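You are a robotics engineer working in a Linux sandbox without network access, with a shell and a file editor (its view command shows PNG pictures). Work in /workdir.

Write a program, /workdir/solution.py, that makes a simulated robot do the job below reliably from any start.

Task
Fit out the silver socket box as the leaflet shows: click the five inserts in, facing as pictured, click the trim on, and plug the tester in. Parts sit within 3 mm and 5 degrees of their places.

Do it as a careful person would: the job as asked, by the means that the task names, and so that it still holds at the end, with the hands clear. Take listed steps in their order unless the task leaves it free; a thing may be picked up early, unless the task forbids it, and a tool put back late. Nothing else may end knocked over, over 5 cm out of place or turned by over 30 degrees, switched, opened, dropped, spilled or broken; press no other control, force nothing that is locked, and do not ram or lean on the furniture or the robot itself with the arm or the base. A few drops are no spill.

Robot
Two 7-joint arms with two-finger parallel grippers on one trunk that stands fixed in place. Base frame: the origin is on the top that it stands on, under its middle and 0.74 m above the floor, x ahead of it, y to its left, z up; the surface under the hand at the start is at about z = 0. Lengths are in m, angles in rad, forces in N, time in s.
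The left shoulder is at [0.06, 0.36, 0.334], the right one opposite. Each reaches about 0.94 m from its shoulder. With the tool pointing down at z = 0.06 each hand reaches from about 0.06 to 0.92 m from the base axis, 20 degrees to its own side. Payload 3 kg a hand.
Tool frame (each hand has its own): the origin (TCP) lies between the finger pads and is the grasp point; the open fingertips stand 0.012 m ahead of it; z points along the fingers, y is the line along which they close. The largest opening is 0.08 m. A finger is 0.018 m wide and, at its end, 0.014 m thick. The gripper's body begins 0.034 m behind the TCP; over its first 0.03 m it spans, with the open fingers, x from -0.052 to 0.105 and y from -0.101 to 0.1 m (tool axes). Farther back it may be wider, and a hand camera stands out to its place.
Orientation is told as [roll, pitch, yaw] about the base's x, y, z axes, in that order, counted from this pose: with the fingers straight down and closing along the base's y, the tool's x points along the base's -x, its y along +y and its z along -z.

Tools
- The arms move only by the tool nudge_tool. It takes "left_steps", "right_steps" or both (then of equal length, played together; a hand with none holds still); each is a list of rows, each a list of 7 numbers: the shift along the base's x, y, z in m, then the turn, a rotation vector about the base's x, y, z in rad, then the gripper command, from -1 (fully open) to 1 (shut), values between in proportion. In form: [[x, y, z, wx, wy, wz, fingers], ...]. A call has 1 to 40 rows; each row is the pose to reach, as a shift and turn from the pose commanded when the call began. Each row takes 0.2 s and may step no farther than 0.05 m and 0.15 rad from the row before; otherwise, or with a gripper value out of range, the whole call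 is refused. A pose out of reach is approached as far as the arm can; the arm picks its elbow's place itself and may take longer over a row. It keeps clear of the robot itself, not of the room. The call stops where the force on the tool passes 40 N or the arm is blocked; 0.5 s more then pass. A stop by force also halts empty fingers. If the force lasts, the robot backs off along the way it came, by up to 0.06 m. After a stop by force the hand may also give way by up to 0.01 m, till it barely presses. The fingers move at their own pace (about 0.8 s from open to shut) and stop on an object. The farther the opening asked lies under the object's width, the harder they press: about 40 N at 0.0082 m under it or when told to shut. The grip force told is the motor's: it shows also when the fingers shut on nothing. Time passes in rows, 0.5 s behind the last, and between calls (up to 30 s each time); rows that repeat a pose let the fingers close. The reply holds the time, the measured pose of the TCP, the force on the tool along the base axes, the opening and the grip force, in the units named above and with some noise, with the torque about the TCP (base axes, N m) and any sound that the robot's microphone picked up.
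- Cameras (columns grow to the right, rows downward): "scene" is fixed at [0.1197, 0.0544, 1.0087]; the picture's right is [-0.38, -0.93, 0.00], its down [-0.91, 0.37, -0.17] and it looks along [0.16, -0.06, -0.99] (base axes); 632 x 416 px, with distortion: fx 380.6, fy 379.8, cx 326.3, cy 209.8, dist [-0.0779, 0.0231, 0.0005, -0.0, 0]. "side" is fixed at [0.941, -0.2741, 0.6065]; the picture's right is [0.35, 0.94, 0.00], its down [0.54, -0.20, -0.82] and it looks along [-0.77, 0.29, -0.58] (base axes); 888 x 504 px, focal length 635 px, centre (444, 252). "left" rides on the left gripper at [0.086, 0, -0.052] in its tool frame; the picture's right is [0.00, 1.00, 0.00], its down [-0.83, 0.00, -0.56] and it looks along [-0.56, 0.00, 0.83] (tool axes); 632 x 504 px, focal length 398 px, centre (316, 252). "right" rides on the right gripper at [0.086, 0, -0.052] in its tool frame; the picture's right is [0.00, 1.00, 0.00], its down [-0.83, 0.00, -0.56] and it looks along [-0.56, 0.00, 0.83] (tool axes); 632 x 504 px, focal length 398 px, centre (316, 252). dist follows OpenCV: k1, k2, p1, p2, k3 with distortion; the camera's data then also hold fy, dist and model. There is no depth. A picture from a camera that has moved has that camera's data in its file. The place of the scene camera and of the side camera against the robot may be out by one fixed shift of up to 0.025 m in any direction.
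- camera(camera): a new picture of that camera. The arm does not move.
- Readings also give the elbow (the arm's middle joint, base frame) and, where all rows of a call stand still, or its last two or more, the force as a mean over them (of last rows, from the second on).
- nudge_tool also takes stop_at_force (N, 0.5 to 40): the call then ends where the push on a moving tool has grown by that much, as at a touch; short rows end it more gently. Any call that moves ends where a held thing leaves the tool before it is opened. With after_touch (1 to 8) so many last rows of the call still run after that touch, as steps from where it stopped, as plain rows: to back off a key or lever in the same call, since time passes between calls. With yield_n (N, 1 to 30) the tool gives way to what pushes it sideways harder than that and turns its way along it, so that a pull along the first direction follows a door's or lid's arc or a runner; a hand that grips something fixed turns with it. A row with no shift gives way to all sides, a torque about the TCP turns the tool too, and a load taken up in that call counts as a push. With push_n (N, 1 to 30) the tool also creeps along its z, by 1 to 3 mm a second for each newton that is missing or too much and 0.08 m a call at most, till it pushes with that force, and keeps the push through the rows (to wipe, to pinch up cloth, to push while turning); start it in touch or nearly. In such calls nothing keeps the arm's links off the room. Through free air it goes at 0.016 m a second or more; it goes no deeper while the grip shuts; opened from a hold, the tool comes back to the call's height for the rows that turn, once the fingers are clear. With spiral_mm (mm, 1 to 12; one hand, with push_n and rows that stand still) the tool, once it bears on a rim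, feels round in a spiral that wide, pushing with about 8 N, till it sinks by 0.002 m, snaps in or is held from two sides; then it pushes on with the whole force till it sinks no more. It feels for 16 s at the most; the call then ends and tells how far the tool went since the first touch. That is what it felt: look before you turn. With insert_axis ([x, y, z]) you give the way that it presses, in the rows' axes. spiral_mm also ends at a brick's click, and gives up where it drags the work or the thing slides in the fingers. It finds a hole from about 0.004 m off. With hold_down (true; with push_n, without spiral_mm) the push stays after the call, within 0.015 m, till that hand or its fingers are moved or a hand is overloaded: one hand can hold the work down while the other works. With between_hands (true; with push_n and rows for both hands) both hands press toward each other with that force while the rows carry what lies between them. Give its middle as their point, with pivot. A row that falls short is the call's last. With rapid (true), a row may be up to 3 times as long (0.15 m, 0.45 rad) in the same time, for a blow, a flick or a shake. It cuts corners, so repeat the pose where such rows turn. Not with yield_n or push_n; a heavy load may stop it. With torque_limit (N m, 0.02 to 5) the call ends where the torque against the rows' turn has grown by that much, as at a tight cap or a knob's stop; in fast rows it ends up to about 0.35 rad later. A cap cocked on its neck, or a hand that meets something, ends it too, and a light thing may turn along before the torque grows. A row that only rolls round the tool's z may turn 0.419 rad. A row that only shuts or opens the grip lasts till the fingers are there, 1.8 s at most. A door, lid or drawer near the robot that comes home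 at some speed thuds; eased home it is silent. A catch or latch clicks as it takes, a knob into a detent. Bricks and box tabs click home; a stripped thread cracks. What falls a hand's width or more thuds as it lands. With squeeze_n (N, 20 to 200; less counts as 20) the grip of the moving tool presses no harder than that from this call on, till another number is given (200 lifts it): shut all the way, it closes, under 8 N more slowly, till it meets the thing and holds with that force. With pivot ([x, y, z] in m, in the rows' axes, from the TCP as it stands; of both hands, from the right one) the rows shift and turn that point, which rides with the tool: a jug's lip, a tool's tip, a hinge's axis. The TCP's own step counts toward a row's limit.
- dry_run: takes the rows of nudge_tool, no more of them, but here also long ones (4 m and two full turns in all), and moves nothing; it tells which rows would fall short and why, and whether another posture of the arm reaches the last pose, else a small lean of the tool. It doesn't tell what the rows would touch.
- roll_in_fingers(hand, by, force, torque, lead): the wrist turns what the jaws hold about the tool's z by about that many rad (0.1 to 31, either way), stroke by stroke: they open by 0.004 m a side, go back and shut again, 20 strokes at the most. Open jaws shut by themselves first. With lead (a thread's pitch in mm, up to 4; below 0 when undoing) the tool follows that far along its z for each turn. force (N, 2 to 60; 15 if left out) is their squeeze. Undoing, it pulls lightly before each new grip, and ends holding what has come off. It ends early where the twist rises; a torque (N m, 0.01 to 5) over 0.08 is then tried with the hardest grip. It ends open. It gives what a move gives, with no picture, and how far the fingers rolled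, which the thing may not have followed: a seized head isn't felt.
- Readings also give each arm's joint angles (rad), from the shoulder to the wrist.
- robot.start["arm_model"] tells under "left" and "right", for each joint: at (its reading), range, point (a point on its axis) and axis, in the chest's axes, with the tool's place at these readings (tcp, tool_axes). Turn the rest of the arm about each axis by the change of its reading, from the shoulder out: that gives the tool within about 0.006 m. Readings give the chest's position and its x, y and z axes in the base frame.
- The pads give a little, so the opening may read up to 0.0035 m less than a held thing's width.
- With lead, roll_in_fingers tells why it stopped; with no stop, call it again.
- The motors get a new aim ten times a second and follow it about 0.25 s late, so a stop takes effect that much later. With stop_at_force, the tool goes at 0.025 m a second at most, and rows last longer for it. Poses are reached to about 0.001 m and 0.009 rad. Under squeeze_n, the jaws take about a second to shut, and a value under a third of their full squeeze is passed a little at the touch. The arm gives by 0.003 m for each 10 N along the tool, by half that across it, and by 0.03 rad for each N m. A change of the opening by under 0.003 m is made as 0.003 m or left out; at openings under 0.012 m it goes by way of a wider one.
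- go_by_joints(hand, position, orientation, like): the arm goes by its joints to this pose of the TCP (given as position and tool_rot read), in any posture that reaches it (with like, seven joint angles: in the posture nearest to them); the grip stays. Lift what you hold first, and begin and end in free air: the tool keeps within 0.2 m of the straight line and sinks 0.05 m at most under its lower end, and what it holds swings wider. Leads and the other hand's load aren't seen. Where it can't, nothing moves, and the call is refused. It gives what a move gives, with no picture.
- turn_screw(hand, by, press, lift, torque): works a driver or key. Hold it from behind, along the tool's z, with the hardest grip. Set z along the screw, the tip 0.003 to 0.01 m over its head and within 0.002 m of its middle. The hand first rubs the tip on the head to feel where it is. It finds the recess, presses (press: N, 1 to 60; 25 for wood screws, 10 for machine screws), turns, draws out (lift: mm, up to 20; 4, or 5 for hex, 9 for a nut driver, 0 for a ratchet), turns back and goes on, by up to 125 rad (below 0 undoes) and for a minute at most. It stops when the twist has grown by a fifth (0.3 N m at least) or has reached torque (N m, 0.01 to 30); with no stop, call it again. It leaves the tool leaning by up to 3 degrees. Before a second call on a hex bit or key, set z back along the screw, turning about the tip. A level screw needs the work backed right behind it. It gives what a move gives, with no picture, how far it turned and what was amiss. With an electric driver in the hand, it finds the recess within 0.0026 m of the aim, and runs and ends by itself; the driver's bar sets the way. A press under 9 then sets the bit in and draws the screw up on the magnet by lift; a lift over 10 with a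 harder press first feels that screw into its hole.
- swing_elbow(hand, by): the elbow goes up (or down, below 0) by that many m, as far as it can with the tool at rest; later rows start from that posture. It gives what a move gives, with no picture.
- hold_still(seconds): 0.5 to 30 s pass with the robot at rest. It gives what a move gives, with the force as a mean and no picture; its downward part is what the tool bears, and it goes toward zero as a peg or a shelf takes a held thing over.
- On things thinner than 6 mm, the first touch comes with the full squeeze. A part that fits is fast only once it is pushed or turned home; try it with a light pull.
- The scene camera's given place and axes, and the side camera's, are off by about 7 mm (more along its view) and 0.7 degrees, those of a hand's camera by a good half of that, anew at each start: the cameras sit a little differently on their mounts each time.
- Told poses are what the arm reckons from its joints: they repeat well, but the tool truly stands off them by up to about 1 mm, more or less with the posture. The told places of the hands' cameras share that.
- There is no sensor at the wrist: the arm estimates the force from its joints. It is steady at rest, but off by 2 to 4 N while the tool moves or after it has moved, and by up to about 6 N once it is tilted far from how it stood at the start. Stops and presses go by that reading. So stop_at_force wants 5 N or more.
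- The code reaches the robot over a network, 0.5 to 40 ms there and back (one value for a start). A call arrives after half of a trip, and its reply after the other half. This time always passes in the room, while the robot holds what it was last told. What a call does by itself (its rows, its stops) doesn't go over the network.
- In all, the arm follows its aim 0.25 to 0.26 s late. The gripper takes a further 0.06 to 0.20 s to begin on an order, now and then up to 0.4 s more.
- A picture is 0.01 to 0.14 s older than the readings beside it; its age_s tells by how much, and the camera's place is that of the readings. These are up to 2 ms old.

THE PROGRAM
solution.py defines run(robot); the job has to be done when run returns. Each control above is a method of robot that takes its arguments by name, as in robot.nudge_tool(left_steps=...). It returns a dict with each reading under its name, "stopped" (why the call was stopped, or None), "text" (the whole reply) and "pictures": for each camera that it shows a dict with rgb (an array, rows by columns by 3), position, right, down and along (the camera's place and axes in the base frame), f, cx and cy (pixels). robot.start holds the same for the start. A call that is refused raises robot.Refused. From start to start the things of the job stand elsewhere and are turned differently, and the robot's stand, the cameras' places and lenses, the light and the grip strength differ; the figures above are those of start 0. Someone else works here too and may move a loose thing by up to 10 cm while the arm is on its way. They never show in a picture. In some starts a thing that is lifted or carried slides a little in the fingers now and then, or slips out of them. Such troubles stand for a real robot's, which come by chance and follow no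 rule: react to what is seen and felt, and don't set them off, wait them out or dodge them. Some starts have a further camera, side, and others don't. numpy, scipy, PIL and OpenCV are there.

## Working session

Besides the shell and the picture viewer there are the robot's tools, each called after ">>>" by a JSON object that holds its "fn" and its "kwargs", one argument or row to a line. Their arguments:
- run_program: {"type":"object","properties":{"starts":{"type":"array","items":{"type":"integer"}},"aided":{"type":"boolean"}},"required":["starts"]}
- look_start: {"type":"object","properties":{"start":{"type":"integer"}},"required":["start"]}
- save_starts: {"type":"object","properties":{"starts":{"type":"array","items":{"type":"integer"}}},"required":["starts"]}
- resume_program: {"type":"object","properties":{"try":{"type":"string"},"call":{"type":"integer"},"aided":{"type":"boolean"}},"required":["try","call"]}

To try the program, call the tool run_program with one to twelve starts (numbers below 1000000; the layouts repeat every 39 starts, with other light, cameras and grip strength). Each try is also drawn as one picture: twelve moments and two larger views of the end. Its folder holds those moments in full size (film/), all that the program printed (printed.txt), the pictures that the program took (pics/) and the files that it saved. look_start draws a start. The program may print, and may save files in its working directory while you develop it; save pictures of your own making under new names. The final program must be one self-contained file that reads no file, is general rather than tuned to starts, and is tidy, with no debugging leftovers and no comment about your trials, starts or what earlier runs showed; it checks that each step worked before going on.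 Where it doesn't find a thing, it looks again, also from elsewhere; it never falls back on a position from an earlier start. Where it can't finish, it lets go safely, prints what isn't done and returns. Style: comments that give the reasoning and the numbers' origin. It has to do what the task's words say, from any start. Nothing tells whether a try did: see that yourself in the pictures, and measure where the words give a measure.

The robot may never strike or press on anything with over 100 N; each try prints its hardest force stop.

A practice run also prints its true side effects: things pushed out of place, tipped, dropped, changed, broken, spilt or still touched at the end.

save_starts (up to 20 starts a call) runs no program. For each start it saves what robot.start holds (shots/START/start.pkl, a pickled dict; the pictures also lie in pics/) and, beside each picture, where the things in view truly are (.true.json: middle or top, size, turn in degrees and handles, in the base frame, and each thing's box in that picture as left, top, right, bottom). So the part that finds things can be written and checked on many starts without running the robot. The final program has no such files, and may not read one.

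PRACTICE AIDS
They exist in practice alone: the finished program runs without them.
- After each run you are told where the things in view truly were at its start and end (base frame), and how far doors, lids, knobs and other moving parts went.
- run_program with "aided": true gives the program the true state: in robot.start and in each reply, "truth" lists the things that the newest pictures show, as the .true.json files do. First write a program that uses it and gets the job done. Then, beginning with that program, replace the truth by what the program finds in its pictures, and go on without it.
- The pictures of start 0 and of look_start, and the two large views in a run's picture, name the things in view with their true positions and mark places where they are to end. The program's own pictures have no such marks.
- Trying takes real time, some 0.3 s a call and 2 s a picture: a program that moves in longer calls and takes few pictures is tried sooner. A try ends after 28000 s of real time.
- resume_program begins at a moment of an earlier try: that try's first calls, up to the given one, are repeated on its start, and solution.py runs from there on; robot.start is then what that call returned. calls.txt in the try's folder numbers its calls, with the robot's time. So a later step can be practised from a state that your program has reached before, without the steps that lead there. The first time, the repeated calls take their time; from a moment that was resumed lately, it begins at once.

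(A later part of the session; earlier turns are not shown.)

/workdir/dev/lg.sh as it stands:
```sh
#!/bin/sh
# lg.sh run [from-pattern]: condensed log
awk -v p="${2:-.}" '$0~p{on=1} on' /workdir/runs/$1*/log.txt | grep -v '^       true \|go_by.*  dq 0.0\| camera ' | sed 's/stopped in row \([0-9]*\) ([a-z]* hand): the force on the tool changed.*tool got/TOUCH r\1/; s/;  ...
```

```bash
cd /workdir && cat dev/parts/e_plan.py
```

```text
# ---------------------------------------------------------------------------------- planning

Grip = namedtuple("Grip", "hold width opening cost")    # hold: the tool's pose in the part's axes
Goal = namedtuple("Goal", "pose slack cost")            # slack: how far above it one may let go
Plan = namedtuple("Plan", "hand grip goal posture")     # posture: the arm's, standing off the part
Stance = namedtuple("Stance", "cost hand index posture there")  # postures: standing off, and there
AMPLE = 0.01            # the room that a plan must leave, so that small surprises do not upset it
SCANT = 0.002           # the room that is enough once the hand is there
PACES = np.array([1, 1, 1, 0.25, 0.25, 0.25])           # a radian takes as long as 0.25 m
STAND_OFF = 0.075       # the camera's axis crosses the fingers' this far ahead of the TCP
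CARRY_FLOOR = 0.068     # carried things pass 18 mm over the fitted box, and no higher than that
ROUTE_STEPS = 30
SHY = 0.03              # the robot refuses to bring its links closer together than this
PARK = np.array([0, -0.8, 0, 2.5, 0, 1.44, 0])          # folded, the hand high over its own side
# Postures to start solving from: elbow up, leaning and lying to either side, wrist either way.
SEEDS = np.array([[*arm, roll] for roll in (-2, 0.5) for arm in (
    (0.7, 0, 0, 2.4, 0, 0.8), (0.2, 0.2, 0.6, 2.4, 0, 0.8), (0.2, -0.5, 0.9, 2.7, 0.8, 0.7),
    (-0.2, -1.3, 1.6, 2.7, 1.5, 1.3), (1.4, -0.5, -0.9, 2.7, -0.8, 0.7),
    (1.8, -1.3, -1.6, 2.7, -1.5, 1.3), (0.6, 0.7, 1.0, 2.0, -0.7, 1.0))])


class Bench:
    """Where things are, and the room that they take."""

    def __init__(self, shoulders):
        self.poses, self.leaflet, self.rest = {}, None, None
        base = np.eye(4)
        # The robot's own trunk: the camera pole with its round foot and plate, and the arms' feet.
        self.trunk = [(pose_at(axes=turn(a * DEG * Z)), (-0.043, -0.018, 0), (0.043, 0.018, 0.09))
                      for a in (0, 45, 90, 135)]
        self.trunk += [(base, (-0.075, -0.029, 0.085), (0.075, 0.029, 0.122)),
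                       (base, (-0.017, -0.017, 0), (0.017, 0.017, 1))]
        for shoulder in shoulders:
            foot = pose_at(shoulder * [1, 1, 0])
            self.trunk += [(foot, (-0.155, -0.1, 0), (0.03, 0.1, 0.025)),
                           (foot, (-0.13, -0.065, 0), (0.07, 0.065, 0.14)),
                           (foot, (-0.055, -0.055, 0), (0.055, 0.055, 0.2))]

    def things(self, *without):
        """Cuboids for all that stands on the bench."""
        cuboids = list(self.trunk)
        for name, pose in self.poses.items():
            if name not in without:
                cuboids += SHAPES[name].placed(pose)
        if self.leaflet is not None:
            cuboids += [(self.leaflet @ pose_at(axes=LEAN), (-0.21, 0, -0.03), (0.21, 0.3, 0)),
                        (self.leaflet, (-0.15, 0.1, 0), (0.15, 0.195, 0.18))]
        if self.rest is not None:
            cuboids += [(self.rest, (x - 0.003, -0.036, 0), (x + 0.003, 0.036, 0.012))
                        for x in (-0.078, 0.078)]
            cuboids += [(self.rest, (-0.078, -0.008, 0), (0.078, 0.008, 0.005))]
        return cuboids

    def solids(self, *without):
        """The things, the bench top, and the bench's back board and the wall at its left end."""
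        # Until the box is found, they are taken to leave the folded arms just enough room.
        x, y = self.poses["box"][:2, 3] if "box" in self.poses else (0.25, -0.13)
        room = [((-2, -2, -1), (2, 2, 0)), ((x + 0.5, -2, 0), (2, 2, 0.3)),
                ((-2, y + 0.68, 0), (2, 2, 2))]
        return Solids(self.things(*without) + [(np.eye(4), *corners) for corners in room])

    def seat(self, name):
        """Where the leaflet wants a part."""
        if name == "trim":
            place = (0, 0, 4)
        elif name == "tester":
            place = (BAYS[INSERTS.index("white insert")], 0, 8 + 18.5)
        else:
            place = (BAYS[INSERTS.index(name)], 0, -11)
        return self.poses["box"] @ pose_at(np.multiply(place, MM))

    def sockets(self, name):
        """The poses that a part has if it has dropped into a seat, its own or another."""
        if name in INSERTS:
            return [self.seat(other) for other in INSERTS[INSERTS.index(name):]]
        return [self.seat(name)] if name in DEPTH else []

    def free_places(self, name, count=4):
        """Roomy spots of the bench near the part and in easy reach."""
        places = grid(np.arange(0.15, 0.5, 0.02), np.arange(-0.44, 0.45, 0.02), [0.01])
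        room = Solids(self.things(name)).distance(places)
        from_shoulder = np.hypot(places[:, 0] - 0.06, np.abs(places[:, 1]) - 0.36)
        merit = (np.minimum(room, 0.12) + np.minimum(from_shoulder - 0.32, 0)
                 - 0.1 * np.linalg.norm(places - self.poses[name][:3, 3], axis=1))
        chosen = []
        for k in np.argsort(-merit):
            if room[k] > 0.055 and all(np.linalg.norm(places[k] - p) > 0.12 for p in chosen):
                chosen.append(places[k])
        return chosen[:count]


def pinches(name):
    """Each pinch: closing axis, width, cost, and places for the pads' middle, the best first."""
    if name == "trim":
        # The fingertips end 2 mm above the frame's underside, as it is flush with the box's
        # sides. Where there is no room across the frame, its middle bars serve.
        return [(Y, 58, 0, grid((0, 26, -26, 52, -52), [0], [7])), (X, 57.6, 2, grid([0], [0], [7]))]
    if name == "tester":
        return [(X, 40, 0, grid([0], (0, 8, -8), (2, 9, -7))),
                (Y, 36, 0, grid((0, 9, -9), [0], (2, 9, -7))),
                (Z, 35, 2, grid((0, 9, -9), (13, 16, -13, -16), [0]))]
    along = (0, 11, -11)
    return [(Y, 45, 0, grid(along, [0], (17, 22))), (X, 45, 0.3, grid([0], along, (17, 22))),
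            (Y, 40.7, 1, grid(along, [0], (-4, -12))), (X, 40.7, 1, grid([0], along, (-4, -12))),
            (Z, 38, 3, grid(along, along, [0]))]


def grips(name, pose):
    """Ways to take a part that lies in this pose."""
    up = pose[2, :3]
    leans = (0, 15, -15) if name == "trim" else (0, *range(15, 70, 10), *range(-15, -70, -10))
    for (axis, width, cost, middles), sign, lean in itertools.product(pinches(name), (1, -1), leans):
        if abs(up @ axis) < 0.72:
            along = turn(lean * DEG * axis) @ unit(axis * (up @ axis) - up)
            axes = np.c_[np.cross(sign * axis, along), sign * axis, along]
            for middle in middles * MM:
                # The pads' middle is 3 mm ahead of the TCP.
                yield Grip(backed(pose_at(middle, axes), 3 * MM), width * MM, None,
                           cost + min(150 * np.linalg.norm(middle - middles[0] * MM), 2)
                           + 20 * np.linalg.norm(middle[:2]))


def pushing_grips(name):
    """Upright grips for pushing a part home: the fingertips then end 2 mm over the box."""
    height, width = {"trim": (10, 58), "tester": (10, 36)}.get(name, (25, 45))
    return [Grip(pose_at(height * MM * Z, turn(yaw * Z) @ DOWN), width * MM, (width + 8) * MM, 0)
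            for yaw in (0, np.pi)]


def lean_of(tool):
    return np.arccos(np.clip(-tool[..., 2, 2], -1, 1))


def raised(name, tool, hold):
    """The tool moved up or down until the part in it is at carrying height."""
    lowest = transform(tool @ inverse(hold), SHAPES[name].corners())[:, 2].min()
    return shifted(tool, (CARRY_FLOOR - lowest) * Z)


def lifts(name, tool, hold):
    """Tool paths to carrying height: straight up or, after the first 10 mm, slanting any way."""
    rise = max(raised(name, tool, hold)[2, 3] - tool[2, 3] - 0.01, 0.005) * Z
    free = shifted(tool, 0.01 * Z)
    slants = [0 * X, *(length * turn(k * np.pi / 4 * Z) @ X for length in (0.03, 0.08) for k in range(8))]
    return np.array([[tool, free, *line(free, np.r_[rise + slant, 0, 0, 0], 5)] for slant in slants])


def routes(start, end, count=ROUTE_STEPS):
    """Tool paths with their costs: turning either way round, on the way or in the open middle."""
    change = end[:3, :3] @ start[:3, :3].T
    heading = np.arctan2(change[1, 0] - change[0, 1], change[0, 0] + change[1, 1])
    tip = turn_vector(turn(-heading * Z) @ change)
    a, b = start[:3, 3], end[:3, 3]
    hub = np.array([0.29, np.clip(b[1], -0.05, 0.05), max(a[2], b[2]) + 0.03 * np.linalg.norm(tip)])
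    for yaw in (heading, heading - np.copysign(2 * np.pi, heading)):
        for extra, stops in enumerate(([[*a, 0], [*b, 1]], [[*a, 0], [*hub, 0.5], [*b, 1]],
                                       [[*a, 0], [*hub, 0], [*hub, 1], [*b, 1]])):
            stops = np.array(stops)
            legs = np.diff(stops, axis=0) * PACES[:4] * [1, 1, 1, np.hypot(yaw, np.linalg.norm(tip))]
            way = np.r_[0, np.cumsum(np.linalg.norm(legs, axis=1) + 1e-9)]
            at = np.array([np.interp(np.linspace(0, way[-1], count + 1)[1:], way, column)
                           for column in stops.T]).T
            path = np.tile(np.eye(4), (count, 1, 1))
            path[:, :3, :3] = turn(at[:, 3:] * yaw * Z) @ turn(at[:, 3:] * tip) @ start[:3, :3]
            path[:, :3, 3] = at[:, :3]
            yield way[-1] + 0.05 * extra, path


class Planner:
    """Chooses grips, postures and paths for one arm at a time; the other one is parked."""

    def __init__(self, arms, bench):
        self.arms, self.bench = arms, bench
        self.refused = {hand: [] for hand in HANDS}     # postures that could not be reached
        self.chance = np.random.default_rng(0)

    def spare(self, hand, q, solids):
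        """For each posture, the arm's room to the solids, itself, its twin and its joint stops."""
        def body(arm, postures):
            centres = [arm.centres(postures), transform(arm.pose(postures), PALM[::2, :3])]
            return np.concatenate(centres, 1), np.r_[arm.spheres[:, 3], PALM[::2, 3]]

        def apart(a, a_radii, b, b_radii):
            between = np.linalg.norm(a[:, :, None] - b[:, None], axis=-1)
            return (between - a_radii[:, None] - b_radii).min((1, 2)) - SHY

        arm, flat = self.arms[hand], q.reshape(-1, 7)
        centres, radii = body(arm, flat)
        link = np.r_[arm.link, np.full(len(radii) - len(arm.link), 6)]
        links, outer, inner = (link > 0) & (link < 6), link >= 4, link == 0
        room = np.min([(solids.distance(centres[:, links]) - radii[links]).min(1),
                       apart(centres[:, outer], radii[outer], centres[:, inner], radii[inner]),
                       apart(centres[:, ~inner], radii[~inner],
                             *body(self.arms[HANDS[hand == "left"]], PARK[None])),
                       0.15 * arm.room(flat)], axis=0)
        return room.reshape(q.shape[:-1])

    def strain(self, hand, q):
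        """A cost for postures (... x k x 7) that come near a joint stop or lay the elbow low."""
        arm = self.arms[hand]
        return (ramp(arm.room(q).min(-1), 0.25, 0) * 1.5
                + ramp(np.abs(q[..., 1]).max(-1), 0.8, 1.7) * 0.7)

    def stances(self, hand, tools, now, back=0.0):
        """The ways for an arm to reach the tool poses from that far back along the fingers."""
        if not len(tools):
            return []
        arm, seeds = self.arms[hand], np.vstack([now, SEEDS])
        index = np.repeat(np.arange(len(tools)), len(seeds))
        q, good = arm.solve(np.tile(seeds, (len(tools), 1)), np.array(tools)[index])
        for k in np.flatnonzero(good):
            same = (index[:k] == index[k]) & good[:k]
            good[k] = not (np.abs(q[:k][same] - q[k]).max(1) < 0.3).any()
        q, index = q[good], index[good]
        if not len(q):
            return []
        q, good = arm.follow(q, np.array([[backed(tools[k], d) for d in np.linspace(0, back, 4)]
                                          for k in index]))
        for posture in self.refused[hand]:
            good &= np.abs(q[:, -1] - posture).max(1) > 0.2
        room = self.spare(hand, q, self.bench.solids()).min(1)
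        cost = (self.strain(hand, q) + ramp(room, 0.025, AMPLE)
                + 0.2 * np.linalg.norm(q[:, -1] - now, axis=1))
        return [Stance(cost[k], hand, index[k], q[k, -1], q[k, 0])
                for k in np.flatnonzero(good & (room > AMPLE))]

    def joint_path(self, hand, start, end, gap):
        """Postures to pass through with an empty hand, or None.

        Two trees of straight legs grow from the ends toward random postures until they meet."""
        arm, solids, spheres = self.arms[hand], self.bench.solids(), hand_balls(gap)

        def room(q):
            return np.minimum(self.spare(hand, q, solids), clearance(solids, arm.pose(q), spheres))

        def farthest(a, b):
            q = np.linspace(a, b, int(np.abs(b - a).max() / 0.04) + 2)
            # 25 mm are wanted, but an end that has less can only be left by degrees.
            wanted = (at_ends - 2 * MM + 0.02 * np.abs(q[:, None] - ends).max(2)).min(1)
            return q[np.cumprod(room(q[1:]) >= np.minimum(wanted[1:], 0.025)).sum()]

        def grow(tree, target):
            branch = min(tree, key=lambda path: np.linalg.norm(path[-1] - target))
            reached = farthest(branch[-1], target)
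            arrived = np.allclose(reached, target)
            tree.append([*branch, reached if arrived else 0.8 * reached + 0.2 * branch[-1]])
            return arrived

        def above(q):
            tool = arm.pose(q)
            shift = 0.3 * (np.array([0.3, 0.1 * SIDE[hand], 0.5]) - tool[:3, 3])
            return arm.solve(q[None], shifted(tool, shift)[None])[0][0]

        ends = np.array([start, end])
        at_ends, trees = room(ends), ([[start]], [[end]])
        if grow(trees[0], end):
            return [end]
        for k in range(300):
            middle = self.chance.dirichlet((1, 1, 1)) @ np.array([start, end, PARK])
            target = above(ends[k]) if k < 2 else middle + self.chance.normal(0, 0.2 + k / 300, 7)
            grow(trees[k % 2], np.clip(target, arm.low, arm.high))
            if grow(trees[1 - k % 2], trees[k % 2][-1][-1]):
                break
        else:
            return None
        rest, path = trees[0][-1][1:] + trees[1][-1][::-1], [start]
        while rest:
            skip = next(k for k in reversed(range(len(rest)))
                        if not k or np.allclose(farthest(path[-1], rest[k]), rest[k]))
            path, rest = [*path, rest[skip]], rest[skip + 1:]
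        return path[1:]

    def passing(self, name, grip, path):
        """Along a tool path, the room of the hand and that of the part in it."""
        shape = SHAPES[name]
        part = transform(inverse(grip.hold), np.vstack([shape.corners(), shape.edges["point"][::3]]))
        return np.array([clearance(self.bench.solids(name), path, hand_balls(grip.width)),
                         clearance(Solids(self.bench.things(name)), path, balls(part, 0))])

    def lift(self, hand, name, grip, take, now, margin):
        """The plainest clear path up for a part just taken, and the posture at its end."""
        paths = lifts(name, take, grip.hold)
        if self.passing(name, grip, take)[1] < -3 * MM:
            paths = paths[:1]       # it sits inside something
        q, good = self.arms[hand].follow(np.tile(now, (len(paths), 1)), paths[:, 2::2])
        spare = self.spare(hand, q, self.bench.solids(name)).min(1)
        cost = np.linalg.norm(paths[:, -1, :2, 3] - take[:2, 3], axis=1) - 4 * np.minimum(spare, 0.02)
        for k in np.argsort(cost):
            if good[k] and spare[k] > margin:
                room = self.passing(name, grip, paths[k])
                if (room > np.minimum(room[:, :1] - MM, margin)).all():
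                    return paths[k], q[k, -1]
        return None, None

    def carry(self, hand, name, grip, take, now, ends, margin):
        """The cheapest way to take a part to one of the ends: cost, goal and tool path, or None."""
        up, now = self.lift(hand, name, grip, take, now, margin)
        if up is None:
            return None
        options, solids = [], self.bench.solids(name)
        for cost, goal, release in ends:
            over = raised(name, release, grip.hold)
            down = [*line(over, offset(over, release), 2), backed(release, 0.03), backed(release, 0.06)]
            options += [(cost + length, goal, np.array([*route, *down]))
                        for length, route in routes(up[-1], over)]
        costs, goals, paths = zip(*options)
        q, good = self.arms[hand].follow(np.tile(now, (len(paths), 1)), np.array(paths))
        costs = costs + self.strain(hand, q)
        for k in sorted(np.flatnonzero(good), key=costs.item):
            if self.spare(hand, q[k], solids).min() > margin:
                room = self.passing(name, grip, paths[k][:ROUTE_STEPS]).min(0)
                if room.min() > max(min(margin + 4 * MM, room[0] - MM, room[-1] - MM), margin / 2):
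                    return costs[k], goals[k], np.array([*up, *paths[k][:ROUTE_STEPS]])
        return None

    def takeable(self, name, pose, candidates, margin):
        """Those of the grips that have room, each with the opening that leaves most of it."""
        around = self.bench.solids(name).near(pose[:3, 3], 0.25)
        beside = Solids(self.bench.things(name)).near(pose[:3, 3], 0.15)
        itself = Solids(SHAPES[name].placed(pose))
        for grip in candidates:
            tool = pose @ grip.hold
            way = np.array([backed(tool, d) for d in (0, 0.01, 0.02, 0.035, 0.05, STAND_OFF)])
            if (lean_of(tool) > 70 * DEG
                    or clearance(itself, way[:3], hand_balls(grip.width + 3 * MM)).min() < 0
                    or clearance(around, way, PALM).min() < margin / 2
                    or clearance(around, tool, finger_balls(grip.width)) < margin / 10):
                continue
            room, opening = max(
                (min(clearance(beside, way, finger_balls(grip.width + 2 * play)).min(), play),
                 grip.width + 2 * play) for play in MM * np.array([2, 3, 5, 8]))
            if room > margin / 6:
                cost = grip.cost + 3 * ramp(room, 5 * MM, MM) + 2 * lean_of(tool) ** 2
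                yield grip._replace(opening=opening, cost=cost + lean_of(tool))

    def ends(self, name, grip, goals, margin):
        """For each goal at which the hand can open: a cost, the goal, and the lowest tool pose."""
        goals = [goal for goal in goals if lean_of(goal.pose @ grip.hold) < 70 * DEG]
        if not goals:
            return []
        solids, rises = self.bench.solids(name), np.unique(np.linspace(0, goals[0].slack, 10))
        tools = np.array([[shifted(goal.pose @ grip.hold, rise * Z) for rise in rises] for goal in goals])
        fingers = np.vstack([finger_balls(grip.width), finger_balls(grip.width + 8 * MM)])
        free = ((clearance(solids, tools, fingers) > margin / 12)
                & (clearance(solids, tools, PALM) > margin / 2))
        return [(goal.cost + 3 * lean_of(row[0]) ** 2 + 20 * rises[ok.argmax()], goal, row[ok.argmax()])
                for goal, row, ok in zip(goals, tools, free) if ok.any()]

    def transfer(self, name, pose, goals, now, barred=()):
        """A good way to bring a part from its pose to one of the goals in one grip, or None."""
        candidates = sorted(self.takeable(name, pose, grips(name, pose), AMPLE), key=lambda g: g.cost)
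        pairs = ((grip, self.ends(name, grip, goals, AMPLE)) for grip in candidates)
        pairs, tried = (pair for pair in pairs if pair[1]), []
        while batch := list(itertools.islice(pairs, 12)):
            takes, found = [pose @ grip.hold for grip, _ in batch], []
            # Of each grip's ends only the nearest few are played through.
            ends = [sorted(((end[0] + np.linalg.norm(offset(take, end[2]) * PACES), end) for end in some),
                           key=lambda pair: pair[0])[:8] for take, (_, some) in zip(takes, batch)]
            stances = [stance for hand in HANDS for stance in self.stances(hand, takes, now[hand], STAND_OFF)
                       if not any(hand == other and near(takes[stance.index], tool, 0.015, 8 * DEG)
                                  for other, tool in barred)]
            stances.sort(key=lambda s: s.cost + batch[s.index][0].cost + ends[s.index][0][0])
            for cost, hand, k, posture, there in stances:
                if sum(hand == h and np.abs(there - q).max() < 0.15 for h, q in tried) >= 2 - bool(found):
                    continue
                tried.append((hand, there))
                grip = batch[k][0]
                way = self.carry(hand, name, grip, takes[k], there, [end for _, end in ends[k]], AMPLE)
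                if way:
                    found.append((cost + grip.cost + way[0], Plan(hand, grip, way[1], posture)))
                if len(found) == 4:
                    break
            if found:
                return min(found, key=lambda pair: pair[0])[1]
        return None

    def seats(self, name):
        """A part may be let go once its seat guides it; the rest of the way it is pressed."""
        slack = {"trim": 3 * MM, "tester": 6 * MM}.get(name, 18 * MM)
        return [Goal(self.bench.seat(name) @ pose_at(axes=turn(k * np.pi * Z)), slack, 0)
                for k in range(1 + SHAPES[name].twofold)]

    def on_bench(self, name, ups):
        shape, things = SHAPES[name], Solids(self.bench.things(name))
        poses = [(shape.resting(place, axes), 0.3 * rank)
                 for rank, place in enumerate(self.bench.free_places(name))
                 for axes in turns_with(ups, 45)]
        return [Goal(pose, 0, cost) for pose, cost in poses
                if things.distance(transform(pose, shape.edges["point"])).min() > 0.015]

    def onward(self, name, pose):
        """Sets of goals that bring a part on: its seat, or else a more nearly upright rest."""
        yield self.seats(name)
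        if pose[2, 2] < -0.7:
            yield self.on_bench(name, (Y, -Y) if name == "tester" else (X, -X, Y, -Y))
        elif pose[2, 2] < 0.9 and name != "tester":
            yield self.on_bench(name, [Z])
        elif pose[2, 2] < 0.9 and "stand" in self.bench.poses:
            yield [Goal(self.bench.poses["stand"] @ pose_at(0.03 * Z, turn(k * np.pi * Z)), 0, 0)
                   for k in range(2)]

    def next_move(self, name, now, barred):
        """The next transfer of a part: onward, or first to where it can be taken better."""
        def advance(pose, bars):
            plans = (self.transfer(name, pose, goals, now, bars) for goals in self.onward(name, pose))
            return next((plan for plan in plans if plan), None)

        pose = self.bench.poses[name]
        plan = advance(pose, barred)
        if plan:
            return plan
        ups = (X, -X, Y, -Y, -Z) if name == "tester" else (X, -X, Y, -Y, -Z, Z)
        goals = self.on_bench(name, [max(ups, key=lambda up: up @ pose[2, :3])])
        for _ in range(12):
            plan = self.transfer(name, pose, goals, now, barred)
            if plan is None or advance(plan.goal.pose, ()):
                break
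            goals = [goal for goal in goals if goal is not plan.goal]
        return plan
```

>>> {"fn": "run_program", "kwargs": {
  "starts": [0,3,4,11,14],
  "aided": true
}}

```text
start 0: the program ran to its end; ended at 1033 s after 553 calls; force stops 1, the hardest at 46 N; side effects: none; picture: runs/023_start0/film.png
truly, at the start (base frame, m): red breaker insert middle [0.469, -0.241, 0.019], turned 168.0 degrees; white socket insert middle [0.182, -0.081, 0.019], turned -116.0 degrees; black socket insert middle [0.294, -0.332, 0.019], turned 103.0 degrees; blue charger insert middle [0.397, 0.262, 0.019], turned -123.0 degrees; green network insert middle [0.236, 0.214, 0.019], turned -163.0 degrees; black trim frame middle [0.399, -0.055, 0.016], turned -93.0 degrees; yellow socket tester middle [0.187, 0.076, 0.018], turned 76.0 degrees; socket box leaflet middle [0.631, 0.033, 0.133], turned -104.0 degrees; tester stand middle [0.245, -0.245, 0.013], turned -90.0 degrees; trim rest middle [0.399, -0.055, 0.006], turned -93.0 degrees
truly, at the end (base frame, m): red breaker insert middle [0.3, 0.079, 0.031], turned -90.0 degrees; white socket insert middle [0.3, 0.027, 0.031], turned -90.0 degrees; black socket insert middle [0.3, -0.025, 0.031], turned 90.0 degrees; blue charger insert middle [0.3, -0.077, 0.031], turned -90.0 degrees; green network insert middle [0.3, -0.129, 0.031], turned -90.0 degrees; black trim frame middle [0.3, -0.025, 0.046], turned -90.0 degrees; yellow socket tester middle [0.3, 0.027, 0.059], turned -90.0 degrees
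trim: it does not sit in its place
trim: it does not sit in its place
trim: the fingers did not close on it
trim: it does not sit in its place
trim: it does not sit in its place
trim: it does not sit in its place
trim: it does not sit in its place
trim: it does not sit in its place
trim: the fingers did not close on it
trim: it does not sit in its place
All parts are fitted.

start 3: the program ran to its end; ended at 514 s after 278 calls; force stops 0; side effects: none; picture: runs/023_start3/film.png
truly, at the start (base frame, m): red breaker insert middle [0.167, -0.181, 0.019], turned -122.0 degrees; white socket insert middle [0.275, 0.291, 0.019], turned -7.0 degrees; black socket insert middle [0.044, -0.188, 0.019], turned -103.0 degrees; blue charger insert middle [0.199, 0.037, 0.019], turned -119.0 degrees; green network insert middle [0.472, 0.181, 0.019], turned 120.0 degrees; black trim frame middle [0.389, 0.026, 0.016], turned -88.0 degrees; yellow socket tester middle [0.491, -0.031, 0.018], turned -38.0 degrees; socket box leaflet middle [0.65, 0.047, 0.133], turned -87.0 degrees; trim rest middle [0.389, 0.026, 0.006], turned -88.0 degrees; tester stand middle [0.245, -0.245, 0.013], turned -90.0 degrees
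truly, at the end (base frame, m): red breaker insert middle [0.3, 0.079, 0.031], turned -90.0 degrees; white socket insert middle [0.3, 0.027, 0.031], turned -90.0 degrees; black socket insert middle [0.3, -0.025, 0.031], turned 90.0 degrees; blue charger insert middle [0.3, -0.077, 0.031], turned -90.0 degrees; green network insert middle [0.3, -0.129, 0.031], turned -90.0 degrees; black trim frame middle [0.3, -0.025, 0.046], turned -90.0 degrees; yellow socket tester middle [0.3, 0.027, 0.059], turned -90.0 degrees
tester: it does not sit in its place
All parts are fitted.

start 4: the program ran to its end; ended at 550 s after 280 calls; force stops 1, the hardest at 40 N; side effects: none; picture: runs/023_start4/film.png
truly, at the start (base frame, m): red breaker insert middle [0.135, 0.1, 0.019], turned -150.0 degrees; white socket insert middle [0.143, 0.195, 0.019], turned 170.0 degrees; black socket insert middle [0.256, -0.27, 0.019], turned -165.0 degrees; blue charger insert middle [0.419, 0.32, 0.019], turned 44.0 degrees; green network insert middle [0.217, 0.052, 0.019], turned -154.0 degrees; black trim frame middle [0.425, 0.025, 0.016], turned -81.0 degrees; yellow socket tester middle [0.156, -0.139, 0.018], turned -24.0 degrees; socket box leaflet middle [0.595, 0.21, 0.133], turned -90.0 degrees; trim rest middle [0.425, 0.025, 0.006], turned -81.0 degrees; tester stand middle [0.245, -0.095, 0.013], turned -90.0 degrees
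truly, at the end (base frame, m): red breaker insert middle [0.3, 0.229, 0.031], turned -90.0 degrees; white socket insert middle [0.3, 0.177, 0.031], turned 90.0 degrees; black socket insert middle [0.3, 0.125, 0.031], turned 90.0 degrees; blue charger insert middle [0.3, 0.073, 0.031], turned -90.0 degrees; green network insert middle [0.3, 0.021, 0.031], turned -90.0 degrees; black trim frame middle [0.3, 0.125, 0.046], turned -90.0 degrees; yellow socket tester middle [0.3, 0.177, 0.06], turned -90.0 degrees; socket box leaflet middle [0.595, 0.21, 0.133], turned -90.0 degrees
black insert: things do not lie as they did
All parts are fitted.

start 11: the program ran to its end; ended at 688 s after 349 calls; force stops 0; side effects: none; picture: runs/023_start11/film.png
truly, at the start (base frame, m): red breaker insert middle [0.126, -0.089, 0.019], turned -93.0 degrees; white socket insert middle [0.523, 0.285, 0.019], turned -107.0 degrees; black socket insert middle [0.428, -0.231, 0.019], turned 175.0 degrees; blue charger insert middle [0.211, 0.124, 0.019], turned -102.0 degrees; green network insert middle [0.199, 0.252, 0.019], turned -172.0 degrees; black trim frame middle [0.39, 0.05, 0.016], turned -79.0 degrees; yellow socket tester middle [0.294, -0.209, 0.02], turned -177.0 degrees; socket box leaflet middle [0.621, 0.002, 0.133], turned -96.0 degrees; trim rest middle [0.39, 0.05, 0.006], turned -79.0 degrees
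truly, at the end (base frame, m): red breaker insert middle [0.3, 0.079, 0.031], turned -90.0 degrees; white socket insert middle [0.3, 0.027, 0.031], turned 90.0 degrees; black socket insert middle [0.3, -0.025, 0.031], turned -90.0 degrees; blue charger insert middle [0.3, -0.077, 0.031], turned -90.0 degrees; green network insert middle [0.3, -0.129, 0.031], turned -90.0 degrees; black trim frame middle [0.3, -0.025, 0.046], turned -90.0 degrees; yellow socket tester middle [0.3, 0.027, 0.059], turned -90.0 degrees
white insert: it left the fingers
blue insert: it left the fingers
trim: it does not sit in its place
tester: it does not sit in its place
All parts are fitted.

start 14: the program ran to its end; ended at 470 s after 257 calls; force stops 0; side effects: none; picture: runs/023_start14/film.png
truly, at the start (base frame, m): red breaker insert middle [0.175, -0.064, 0.019], turned -123.0 degrees; white socket insert middle [0.398, 0.194, 0.019], turned 50.0 degrees; black socket insert middle [0.152, -0.201, 0.019], turned 31.0 degrees; blue charger insert middle [0.159, 0.237, 0.019], turned 94.0 degrees; green network insert middle [0.285, 0.188, 0.019], turned -103.0 degrees; black trim frame middle [0.376, -0.048, 0.016], turned -90.0 degrees; yellow socket tester middle [0.153, 0.054, 0.018], turned 73.0 degrees; socket box leaflet middle [0.624, -0.127, 0.133], turned -80.0 degrees; tester stand middle [0.245, -0.245, 0.013], turned -90.0 degrees; trim rest middle [0.376, -0.048, 0.006], turned -90.0 degrees
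truly, at the end (base frame, m): red breaker insert middle [0.3, 0.079, 0.031], turned -90.0 degrees; white socket insert middle [0.3, 0.027, 0.031], turned 90.0 degrees; black socket insert middle [0.3, -0.025, 0.031], turned 90.0 degrees; blue charger insert middle [0.3, -0.077, 0.031], turned -90.0 degrees; green network insert middle [0.3, -0.129, 0.031], turned -90.0 degrees; black trim frame middle [0.43, 0.199, 0.004], turned -90.0 degrees; yellow socket tester middle [0.153, 0.054, 0.018], turned 73.0 degrees
red insert: no way to carry it
trim: the fingers have less room than it seemed
trim: no way to take it
trim: the fingers have less room than it seemed
trim: no way to take it
trim: the fingers have less room than it seemed
trim: no way to take it
trim: the fingers have less room than it seemed
trim: no way to take it
trim: the fingers have less room than it seemed
trim: no way to take it
trim: the fingers have less room than it seemed
trim: no way to take it
trim: the fingers have less room than it seemed
trim: no way to take it
trim: the fingers have less room than it seemed
trim: no way to take it
trim: the fingers have less room than it seemed
trim: no way to take it
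trim: the fingers have less room than it seemed
trim: no way to take it
trim: the fingers have less room than it seemed
trim: no way to take it
trim: the fingers have less room than it seemed
Stopped: the trim could not be fitted.
Not fitted: trim, tester
```

```bash
cd /workdir && dev/lg.sh 023_start0 '===== trim' | head -120
```

```text
===== trim
next_move trim left take [ 397.7 -54. 26.1 -180. 0. 87.1] goal [300.1 -24.8 46. 0. -0. 89.4] slack 0.003 open 0.074 
refit trim 0.86 [399.5 -55.2 16.3 -0. 0.1 86.4] d[ 1.8 -1.2 0.2 -0.2 -0. -0.7] 
 #183 t365 nudge l [397.8 -54.6 100.8] [ 0. 0. -92.8] F [-0.3 -0.3 -0.3] gap 73.9 
 #184 t367 nudge l [399.1 -54.6 61.3] [ -0.1 0. -93.3] F [0.4 0. 1. ] gap 73.9 
 #185 t370 nudge l [399.4 -55.2 26.4] [ 0.1 -0.4 -93.8] F [ 0.3 -0.4 2. ] gap 73.9 
find_held trim 0.68 d[-0.7 -0.5 1.2 0. -0. -0.1] 
 #187 t372 nudge l [399.3 -55.1 26.3] [ 0.1 -0.4 -93.8] F [ 0.3 -0.3 2.1] gap 56.9 
 #188 t379 nudge l [301.5 -24. 83.4] [ -0.1 0. -90.9] F [ 0.9 -0.4 -0.4] gap 56.9 
find_held trim 0.64 d[-0.1 0.4 -0.1 0. -0. -0. ] 
aimed [ 0.2 -0.2 0.2 0. -0. -0.1] 
 #190 t382 nudge l [300. -25.1 68.4] [ -0.1 0. -90.9] F [ 1.2 -0.2 0.6] gap 56.9 
find_held trim 0.61 d[ 5.8 0.1 0.1 0. -0. -0. ] 
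aimed [ 0.1 -0.1 0.3 0. -0. -0.1] 
 #192 t383 nudge l [300.2 -29.7 68.7] [ 0.2 -0.1 -90.5] F [ 1.3 -0.2 0. ] gap 56.9 
 #193 t384 nudge l [300.2 -29.8 68.5] [ 0.2 0. -90.5] F [ 0.6 0.1 -0.4] gap 56.9 
 #194 t385 nudge l [300.2 -29.8 68.4] [ 0.2 0. -91. ] F [ 0.3 -0.1 -0.5] gap 56.9 
 #195 t385 nudge l [300.2 -29.8 68.4] [ 0.2 0. -91. ] F [ 0.3 -0.2 -0.6] gap 56.9 
 #196 t386 nudge l [300.3 -29.7 68.2] [ -0.3 0.2 -90.5] F [1.1 0.4 0.5] gap 56.9 
 #197 t387 nudge l [300.3 -29.8 68.2] [ -0.3 0.2 -90.5] F [1.2 0.4 0.4] gap 56.9 
 #198 t388 nudge l [300.1 -29.8 69.2] [ 0.2 0. -91. ] F [ 1. 0.1 -0.6] gap 56.9 
 #199 t390 nudge l [299.6 -30.3 64.6] [ 0.2 -0.1 -91. ] F [0.7 0. 2.1] gap 56.9 TOUCH r8 
 #200 t396 nudge l [299.9 -25.6 57.7] [ 0.1 0.1 -90.5] F [ 1.7 1.6 -0.3] gap 56.9 stopped in row 2 (left hand): it sank and bears again, or is held from two sides 
 #201 t397 nudge l [300. -25.5 57.6] [ 0.1 0.1 -90.5] F [ 1.3 1.2 -0.3] gap 65.8 
 #202 t400 nudge l [299.6 -25.1 117.6] [ 0.1 0.1 -90.5] F [ 0.5 1. -1.3] gap 65.8 
next_move trim left take [300. -20.6 56.5 179.9 0. 89.7] goal [300.1 -24.8 46. 0. -0. 89.4] slack 0.003 open 0.074 
 #204 t402 nudge l [299.8 -20.6 131.3] [ 0. 0.1 -90.5] F [ 0.1 -0.7 0.6] gap 79.7 
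refit trim 0.74 [300.2 -20.3 46. 0. -0.1 89.3] d[ 0.2 0.3 -0.5 -0.1 0.1 -0.3] 
 #206 t404 nudge l [299.8 -20.6 131.2] [ 0. 0.1 -90.5] F [ 0.1 -0.8 0.6] gap 73.9 
 #207 t406 nudge l [300.5 -20.4 91. ] [ 0. 0.2 -90.5] F [ 1.2 -0.7 1.4] gap 73.9 
 #208 t409 nudge l [300.1 -20.4 56.4] [ -0.1 -0.3 -90.5] F [ 0.6 -0.9 1.7] gap 73.9 
find_held trim 0.49 d[-0.7 0. -0.1 -0. 0. 0.1] 
 #210 t411 nudge l [300.1 -20.1 56.3] [ 0.3 -0.5 -90.9] F [ 0.5 -0.8 1.4] gap 57.1 
 #211 t419 nudge l [300.2 -24.1 81.6] [ -0.2 -0.3 -90.4] F [ 1.8 -0.2 -0.8] gap 57.1 
find_held trim 0.66 d[-4.6 0. -0.7 0. -0. -0. ] 
aimed [ 0.2 -0.2 0.4 -0. 0. -0.1] 
 #213 t421 nudge l [299.6 -19.6 67.2] [ 0. 0.2 -90.4] F [ 2.5 -0.9 0.8] gap 57.1 
find_held trim 0.59 d[ 4.9 -0. 0.3 0. 0. -0. ] 
aimed [ 0.1 -0.2 0.3 -0. -0. -0. ] 
 #215 t423 nudge l [300.8 -25.1 66.1] [ -0.2 -0.3 -90.9] F [-0.8 0.5 1.3] gap 57.1 
 #216 t423 nudge l [300.7 -25. 66.1] [ -0.2 -0.3 -90.9] F [-0.7 0.5 1.4] gap 57.1 
 #217 t424 nudge l [300.1 -24.6 66.4] [ 0.3 -0.4 -90.4] F [1.1 0.6 0.4] gap 57.1 
 #218 t426 nudge l [300.6 -24.2 63.1] [ 0.3 -0.5 -90.4] F [ 1. -1.4 1.1] gap 57.1 TOUCH r5 
 #219 t430 nudge l [299.9 -20.4 56.1] [ 0.1 -0.4 -90.6] F [ 0.2 -0.9 -0.6] gap 57.1 stopped in row 2 (left hand): it sank and bears again, or is held from two sides 
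 #220 t431 nudge l [300. -20.5 56. ] [ 0.1 -0.4 -90.6] F [ 0. -1. -0.5] gap 66.0 
 #221 t434 nudge l [299.5 -19.7 115.3] [ 0.1 -0.4 -90.6] F [ 0.5 -0.2 -0.5] gap 66.0 
next_move trim left take [299.9 -20.9 56.6 179.9 0. 89.3] goal [300.1 -24.8 46. 0. -0. 89.4] slack 0.003 open 0.074 
 #223 t437 nudge l [299.6 -21.1 131.7] [ 0.3 0. -90.6] F [ 2.2 -0.2 -1.2] gap 79.9 
refit trim 0.83 [300.4 -20.4 45.8 0. -0.1 89.2] d[ 0.5 0.5 -0.8 0.3 0.1 -0.1] 
 #225 t438 nudge l [299.6 -21.1 131.7] [ 0.3 0. -90.6] F [ 2.2 -0.3 -1.2] gap 73.9 
 #226 t441 nudge l [300.6 -20.4 90.4] [ -0.1 0.2 -90.6] F [ 0. -0.9 1.3] gap 73.9 
 #227 t444 nudge l [300.4 -20.7 56.5] [ -0.1 0.2 -91.1] F [-0.2 0.3 0. ] gap 73.9 
find_held trim 0.46 d[-4.3 0.7 -1.7 0. 0. -0.1] 
 #229 t445 nudge l [300.5 -20.4 55.9] [ -0.2 0.3 -91.1] F [ 0.5 -0.2 1.4] gap 57.1 
 #230 t453 nudge l [299.6 -21.3 80.2] [ -0.2 0.3 -90.6] F [ 0.4 -0.2 0. ] gap 57.1 
find_held trim 0.63 d[-0.8 -0.7 0. 0. -0.5 -0. ] 
aimed [ 0.2 0.1 0.4 -0. -0. -0. ] 
 #232 t455 nudge l [299.8 -18.9 66. ] [ 0. 0.7 -90.5] F [ 1.2 -0.4 0.2] gap 57.1 
find_held trim 0.52 d[ 0. -0. 0. -0. 0. -0.] 
aimed [ 0. -0.3 0.2 -0. -0. -0. ] 
 #234 t457 nudge l [300.3 -20.3 66. ] [ 0. 0.7 -91.1] F [0.6 0.4 0.6] gap 57.1 
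 #235 t458 nudge l [300.3 -20.2 66.1] [ 0. 0.7 -91. ] F [0.6 0.4 0.7] gap 57.1 
 #236 t458 nudge l [300.4 -20.2 66. ] [ 0. 0.7 -90.5] F [0.8 1.4 1.2] gap 57.1 
 #237 t459 nudge l [300.3 -20.2 66. ] [ 0. 0.7 -90.5] F [0.7 1.3 1.1] gap 57.1 
 #238 t460 nudge l [299.5 -19.8 65.9] [ 0. 0.7 -91.1] F [ 0.8 0.2 -0.4] gap 57.1 
 #239 t461 nudge l [300.6 -20.3 65.7] [ 0. 0.7 -91. ] F [ 0.7 0. -0.2] gap 57.1 
 #240 t463 nudge l [300.5 -20.3 55.4] [ 0. 0.6 -91. ] F [ 1.6 -0.4 2.9] gap 57.1 
 #241 t465 nudge l [300.2 -20. 55. ] [ 0.4 0.9 -91. ] F [1.3 0.3 0.4] gap 66.0 
 #242 t468 nudge l [299.4 -20.8 114.9] [ 0.4 0.8 -91. ] F [ 0. -0.1 0.1] gap 66.0 
 #244 t470 nudge l [300.3 -24.6 116.8] [ 0. -0.1 -90.5] F [ 0.7 0.6 -1. ] gap 79.9 
refit trim 0.91 [300.4 -27.1 45.8 -0. -0. -90.8] d[ 0.3 -2.2 -0.2 -0. 0. -0.2] 
refit trim 0.91 [300.4 -27.1 45.8 0. 0. 89.2] d[-0.1 -1.7 -1.2 0.1 0. 0.1] 
 #246 t471 nudge l [300.3 -24.6 116.8] [ 0. -0.1 -90.5] F [ 0.7 0.5 -0.9] gap 66.0 
 #247 t473 nudge l [299.7 -25.2 92.3] [ 0. -0.1 -90.5] F [ 0. -1.1 0.9] gap 66.0 
 #248 t476 nudge l [300.2 -25.2 56.4] [ 0.1 0.3 -90.7] F [0.3 0.3 1.1] gap 66.0 
 #249 t477 nudge l [300.2 -25.2 56.4] [ 0.1 0.3 -90.7] F [0.2 0.2 1.4] gap 57.1 
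 #250 t483 nudge l [300.2 -25. 55.3] [ 0.2 0.3 -90.6] F [ 0. -0.5 -0.5] gap 57.1 TOUCH r24 HEARD snap 
 #251 t484 nudge l [300.2 -24.9 55.3] [ 0.2 0.3 -90.6] F [ 0.2 -0.2 -0.7] gap 66.0 
 #252 t487 nudge l [300.1 -24.7 114.9] [ -0.2 0.4 -90.7] F [ 0. 0.3 -0.9] gap 66.0 
 #254 t491 nudge l [251.6 -25. 212.5] [ 0. 4.3 -0.1] F [ 1.2 0.1 -1.1] gap 79.9 
refit trim 0.85 [298.1 -25.5 49.6 -4.5 0.3 -90.5] d[-2. -0.6 3.6 0.3 4.5 0.1] 
refit trim 0.84 [298.1 -25.6 49.6 -4.4 -0.1 -90.7] d[-2.2 1.5 3.8 -0. 4.4 0.1] 
TROUBLE it does not sit in its place
refit trim 0.36 [293.3 -26.2 8.6 -0.5 -5.1 89.7] d[ 2.3 -2. -7.4 5.1 -0.6 1.7] 
find trim False 0.00 None (2.2s)
refit trim 0.86 [299.3 -25.6 48.7 -5.5 -0.2 -90.7] d[-0.8 -0.8 2.7 -0.2 5.5 -0.1] 
next_move trim left take [ 300.3 -25.6 58.7 -174.5 0. 89.3] goal [300.1 -24.8 46. -0. 0. -90.6] slack 0.003 open 0.074 
refit trim 0.91 [300.1 -26.8 44.6 -0. -0. -90.7] d[ 0.8 -1.2 -4.1 0.1 -5.5 0. ] 
 #260 t499 nudge l [307.1 -25.4 133.5] [ -5.7 0. -90.5] F [-0.2 -1. 0. ] gap 73.9 
 #261 t501 nudge l [300.1 -27.5 89.5] [ 0.1 0.2 -91. ] F [1.4 1.1 1.1] gap 73.9 
 #262 t504 nudge l [300.4 -26.9 54.6] [ 0.1 0.2 -90.4] F [1.9 0.2 0.2] gap 73.9 
find_held trim 0.48 d[ 1. -0.3 -0.5 0. 0. 0.1] 
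 #264 t506 nudge l [299.9 -26.8 55.1] [ 0. 0.2 -90.4] F [0.4 0.9 3.5] gap 57.1 
 #265 t514 nudge l [301.3 -25.6 80.7] [ 0. 0.2 -90.4] F [ 0.2 0. -2.3] gap 57.1 HEARD pop 
find_held trim 0.66 d[ 0.5 0.6 -0.2 -0. -0.5 0. ] 
aimed [ 0.1 -0.1 0.2 0. -0. -0.1] 
 #267 t516 nudge l [298.9 -26.4 66.5] [ 0.2 0.7 -90.5] F [-0.1 -0.4 -1.2] gap 57.1 
find_held trim 0.59 d[-0.4 -0. 0.1 0. 0. 0. ] 
aimed [ 0.2 -0. 0.4 0.1 -0. -0. ] 
 #269 t517 nudge l [299.3 -26.3 66.6] [ 0.2 0.7 -90.4] F [ 0.1 -0.3 -1.1] gap 57.1 
 #270 t518 nudge l [299.9 -26. 66.2] [ -0.1 1.4 -90.5] F [ 0.8 -0.9 0.7] gap 57.1 
 #271 t520 nudge l [300.4 -26.5 57.3] [ -0.1 0.8 -90.4] F [-1.2 -2. 2.7] gap 57.1 
 #272 t522 nudge l [300.6 -25.6 55.8] [ -0.1 0.8 -90.4] F [ 1.8 -0.7 0. ] gap 66.0 
 #273 t525 nudge l [300.6 -26.8 115.8] [ -0.1 0.8 -90.4] F [-0.2 0.6 -1. ] gap 66.0 
 #275 t527 nudge l [300.1 -24.9 118.1] [ 0.2 0.2 -90.5] F [ 1.2 0.3 -0.4] gap 79.9 
refit trim 0.92 [300.4 -27. 46. -0. -0.1 -90.8] d[ 0.4 -2.2 -0. -0.1 -0. -0.2] 
refit trim 0.85 [300.4 -26.4 46.2 -0. -0.1 -90.8] d[-0.2 -1. -1.8 -0.2 -0.1 -0.2] 
 #277 t528 nudge l [300. -24.9 118.1] [ 0.2 0.2 -90.5] F [ 1.2 0.4 -0.3] gap 66.0 
 #278 t530 nudge l [300.1 -24.9 91.7] [ 0. -0.3 -90.5] F [ 0.8 -0.8 0.7] gap 66.0 
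 #279 t533 nudge l [300.2 -24.6 57.1] [ -0.3 0.3 -91. ] F [0.9 0. 1.6] gap 66.0 
 #280 t534 nudge l [300.2 -24.6 57.2] [ -0.4 0.3 -91. ] F [1.1 0. 2. ] gap 57.1 
 #281 t540 nudge l [300.2 -24.3 55.9] [ -0.4 0.2 -90.9] F [ 1. -0.7 1.9] gap 57.1 TOUCH r24 HEARD snap 
 #282 t541 nudge l [300.2 -24.3 55.9] [ -0.4 0.2 -90.9] F [-0.1 -0.2 0.6] gap 66.0 
 #283 t544 nudge l [300.2 -24.4 115.8] [ -0.4 0.2 -90.9] F [ 0. -0.7 -0.1] gap 66.0 
 #285 t548 nudge l [252.1 -24.5 212.9] [0.1 4.2 0. ] F [ 1.2 -1.7 -1.3] gap 79.9 
refit trim 0.83 [298.7 -25.4 48.9 -4.2 0.4 -90.4] d[-1.4 -0.6 2.9 0.4 4.1 0.2] 
refit trim 0.84 [298.3 -25.6 49.6 -4.4 -0.1 -90.7] d[-2.1 1.4 3.6 0. 4.4 0.1] 
TROUBLE it does not sit in its place
refit trim 0.47 [289.5 -24.6 16.3 12.4 -4.8 90.7] d[-1.7 -0.1 0.3 4.8 12.4 1.4] 
find trim False 0.00 None (1.7s)
```

```bash
cd /workdir && cat dev/lib.py dev/ed.py; cat dev/t3.py | head -40
```

```text
from common import *
import glob as _g
exec(compile(''.join(open(f).read() for f in sorted(_g.glob('/workdir/dev/parts/*.py'))),'/workdir/dev/all.py','exec'))
open('/workdir/dev/all.py','w').write(''.join(open(f).read() for f in sorted(_g.glob('/workdir/dev/parts/*.py'))))
CAM=pose_at(CAMERA_AT,turn(turn_vector(np.array([[0,1,0],[-.8268,0,-.5625],CAMERA_ALONG]).T)))
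def mkview(f,cam,gap=.08):
    p=loadpic(f);told=pose_at(p['position'],turn(turn_vector(np.array([p['right'],p['down'],p['along']]).T)))
    v=View(p,cam,gap);v.raw=p['rgb'];v.file=f;return v
TN={'red insert':'red breaker insert','white insert':'white socket insert','black insert':'black socket insert','blue insert':'blue charger insert','green insert':'green network insert','tester':'yellow socket tester','trim':'black trim frame','stand':'tester stand'}
def tpose(T,n):
    t=T.get(TN[n])
    if not t: return None
    R=turn(t['yaw']*DEG*Z)
    if n=='tester': R=R@turn(t['tilt']*DEG*X); return pose_at(t['centre']+R[:,2]*.01,R)
    return pose_at(t['centre'],R)
def err(n,a,b):
    o=min([offset(b@pose_at(axes=turn(k*np.pi*Z)),a) for k in range(1+SHAPES[n].twofold)],key=lambda o:np.linalg.norm(o[3:]))
    return np.round(np.r_[o[:3]*1000,o[3:]/DEG],1)
def draw(v,items,k=2,crop=None,others=()):
    im=cv2.resize(np.clip(v.rgb[:,:,::-1]*150,0,255).astype(np.uint8),None,fx=k,fy=k,interpolation=cv2.INTER_CUBIC)
    for n,p in items:
        m=match(v,SHAPES[n],p,others,3)
        for uv,mi,tr in zip(v.project(m.edges['point']),m.miss,m.trust):
            cv2.circle(im,tuple(((uv+.5)*k-.5).round().astype(int).tolist()),1,(0,255,0) if tr>.5 and abs(mi)<1 else (0,255,255) if tr>.5 else (255,0,255),-1)
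    if crop is not None:
        c=((v.project(items[0][1][:3,3])+.5)*k);im=cv2.getRectSubPix(im,(crop,crop),tuple(c.tolist()))
    return im[::-1,::-1]
def runviews(run):
    d=sorted(glob.glob(f'/workdir/runs/{run}*'))[0];L=pickle.load(open(d+'/views.pkl','rb'))
    fs=[f for f in sorted(glob.glob(d+'/pics/*.png'),key=lambda f:int(f.split('/')[-1].split('_')[0])) if '/000_' not in f]
    return {l[0]:(f,l) for f,l in zip(fs[-len(L):],L)}
def getview(RV,n,s=0):
    f,(k,h,tool,gap,mount,grey,poses,leaf,rest,fitted,q)=RV[n];c=Camera(inverse(tool)@told_pose(loadpic(f)));c.mount=mount;c.grey=grey
    v=View(loadpic(f),c,gap);v.hand=h;v.q=q;v.fitted=fitted;v.file=f;v.gap=gap
    S=start(s);arms={h:Arm(S['arm_model'][h],pose_at(S['chest position'])) for h in HANDS}
    b=Bench([a.shoulder for a in arms.values()]);b.poses=dict(poses);b.leaflet=leaf;b.rest=rest;v.bench=b;v.arms=arms
    return v
def pp(T): return None if T is None else np.round(np.r_[T[:3,3]*1000,Rotation.from_matrix(T[:3,:3]).as_euler('xyz')/DEG],1)
def sub(part,old,new,end=None):
    import glob
    p=glob.glob(f'/workdir/dev/parts/{part}_*')[0];s=open(p).read()
    assert s.count(old)==1,(s.count(old),old)
    i=s.index(old);j=i+len(old) if end is None else s.index(end,i+1)
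    open(p,'w').write(s[:i]+new+s[j:])
from lib import *
RV=runviews('017');ims=[]
def over(v,n,p,k=4,size=(900,1000),others=(),c=None):
    im=cv2.resize(np.clip(255*(np.clip(v.rgb[:,:,::-1],0,9)/1.6)**.8,0,255).astype(np.uint8),None,fx=k,fy=k,interpolation=cv2.INTER_CUBIC)
    m=match(v,SHAPES[n],p,others,3)
    for uv in v.project(m.edges['point']): cv2.circle(im,tuple(((uv+.5)*k-.5).round().astype(int).tolist()),2,(255,0,255),-1)
    c=((v.project(m.edges['point']).mean(0)+.5)*k);return cv2.getRectSubPix(im,size,tuple(c.tolist()))[::-1,::-1]
if __name__=='__main__':
    T={'yellow socket tester':dict(centre=np.array([.419,-.231,.018]),yaw=11.2,tilt=90)}
    p=tpose(T,'tester');print(pp(p))
    for k,z in ((312,6),(317,4)):
        v=getview(RV,k,1);f=refine([v],SHAPES['tester'],p,(),np.array([.01,.01,1e-5,1e-5,1e-5,.1]));print(f.score,pp(f.pose))
        ims.append(over(v,'tester',f.pose,z,(850,1050)))
    cv2.imwrite('../v/a.png',np.hstack(ims))
```

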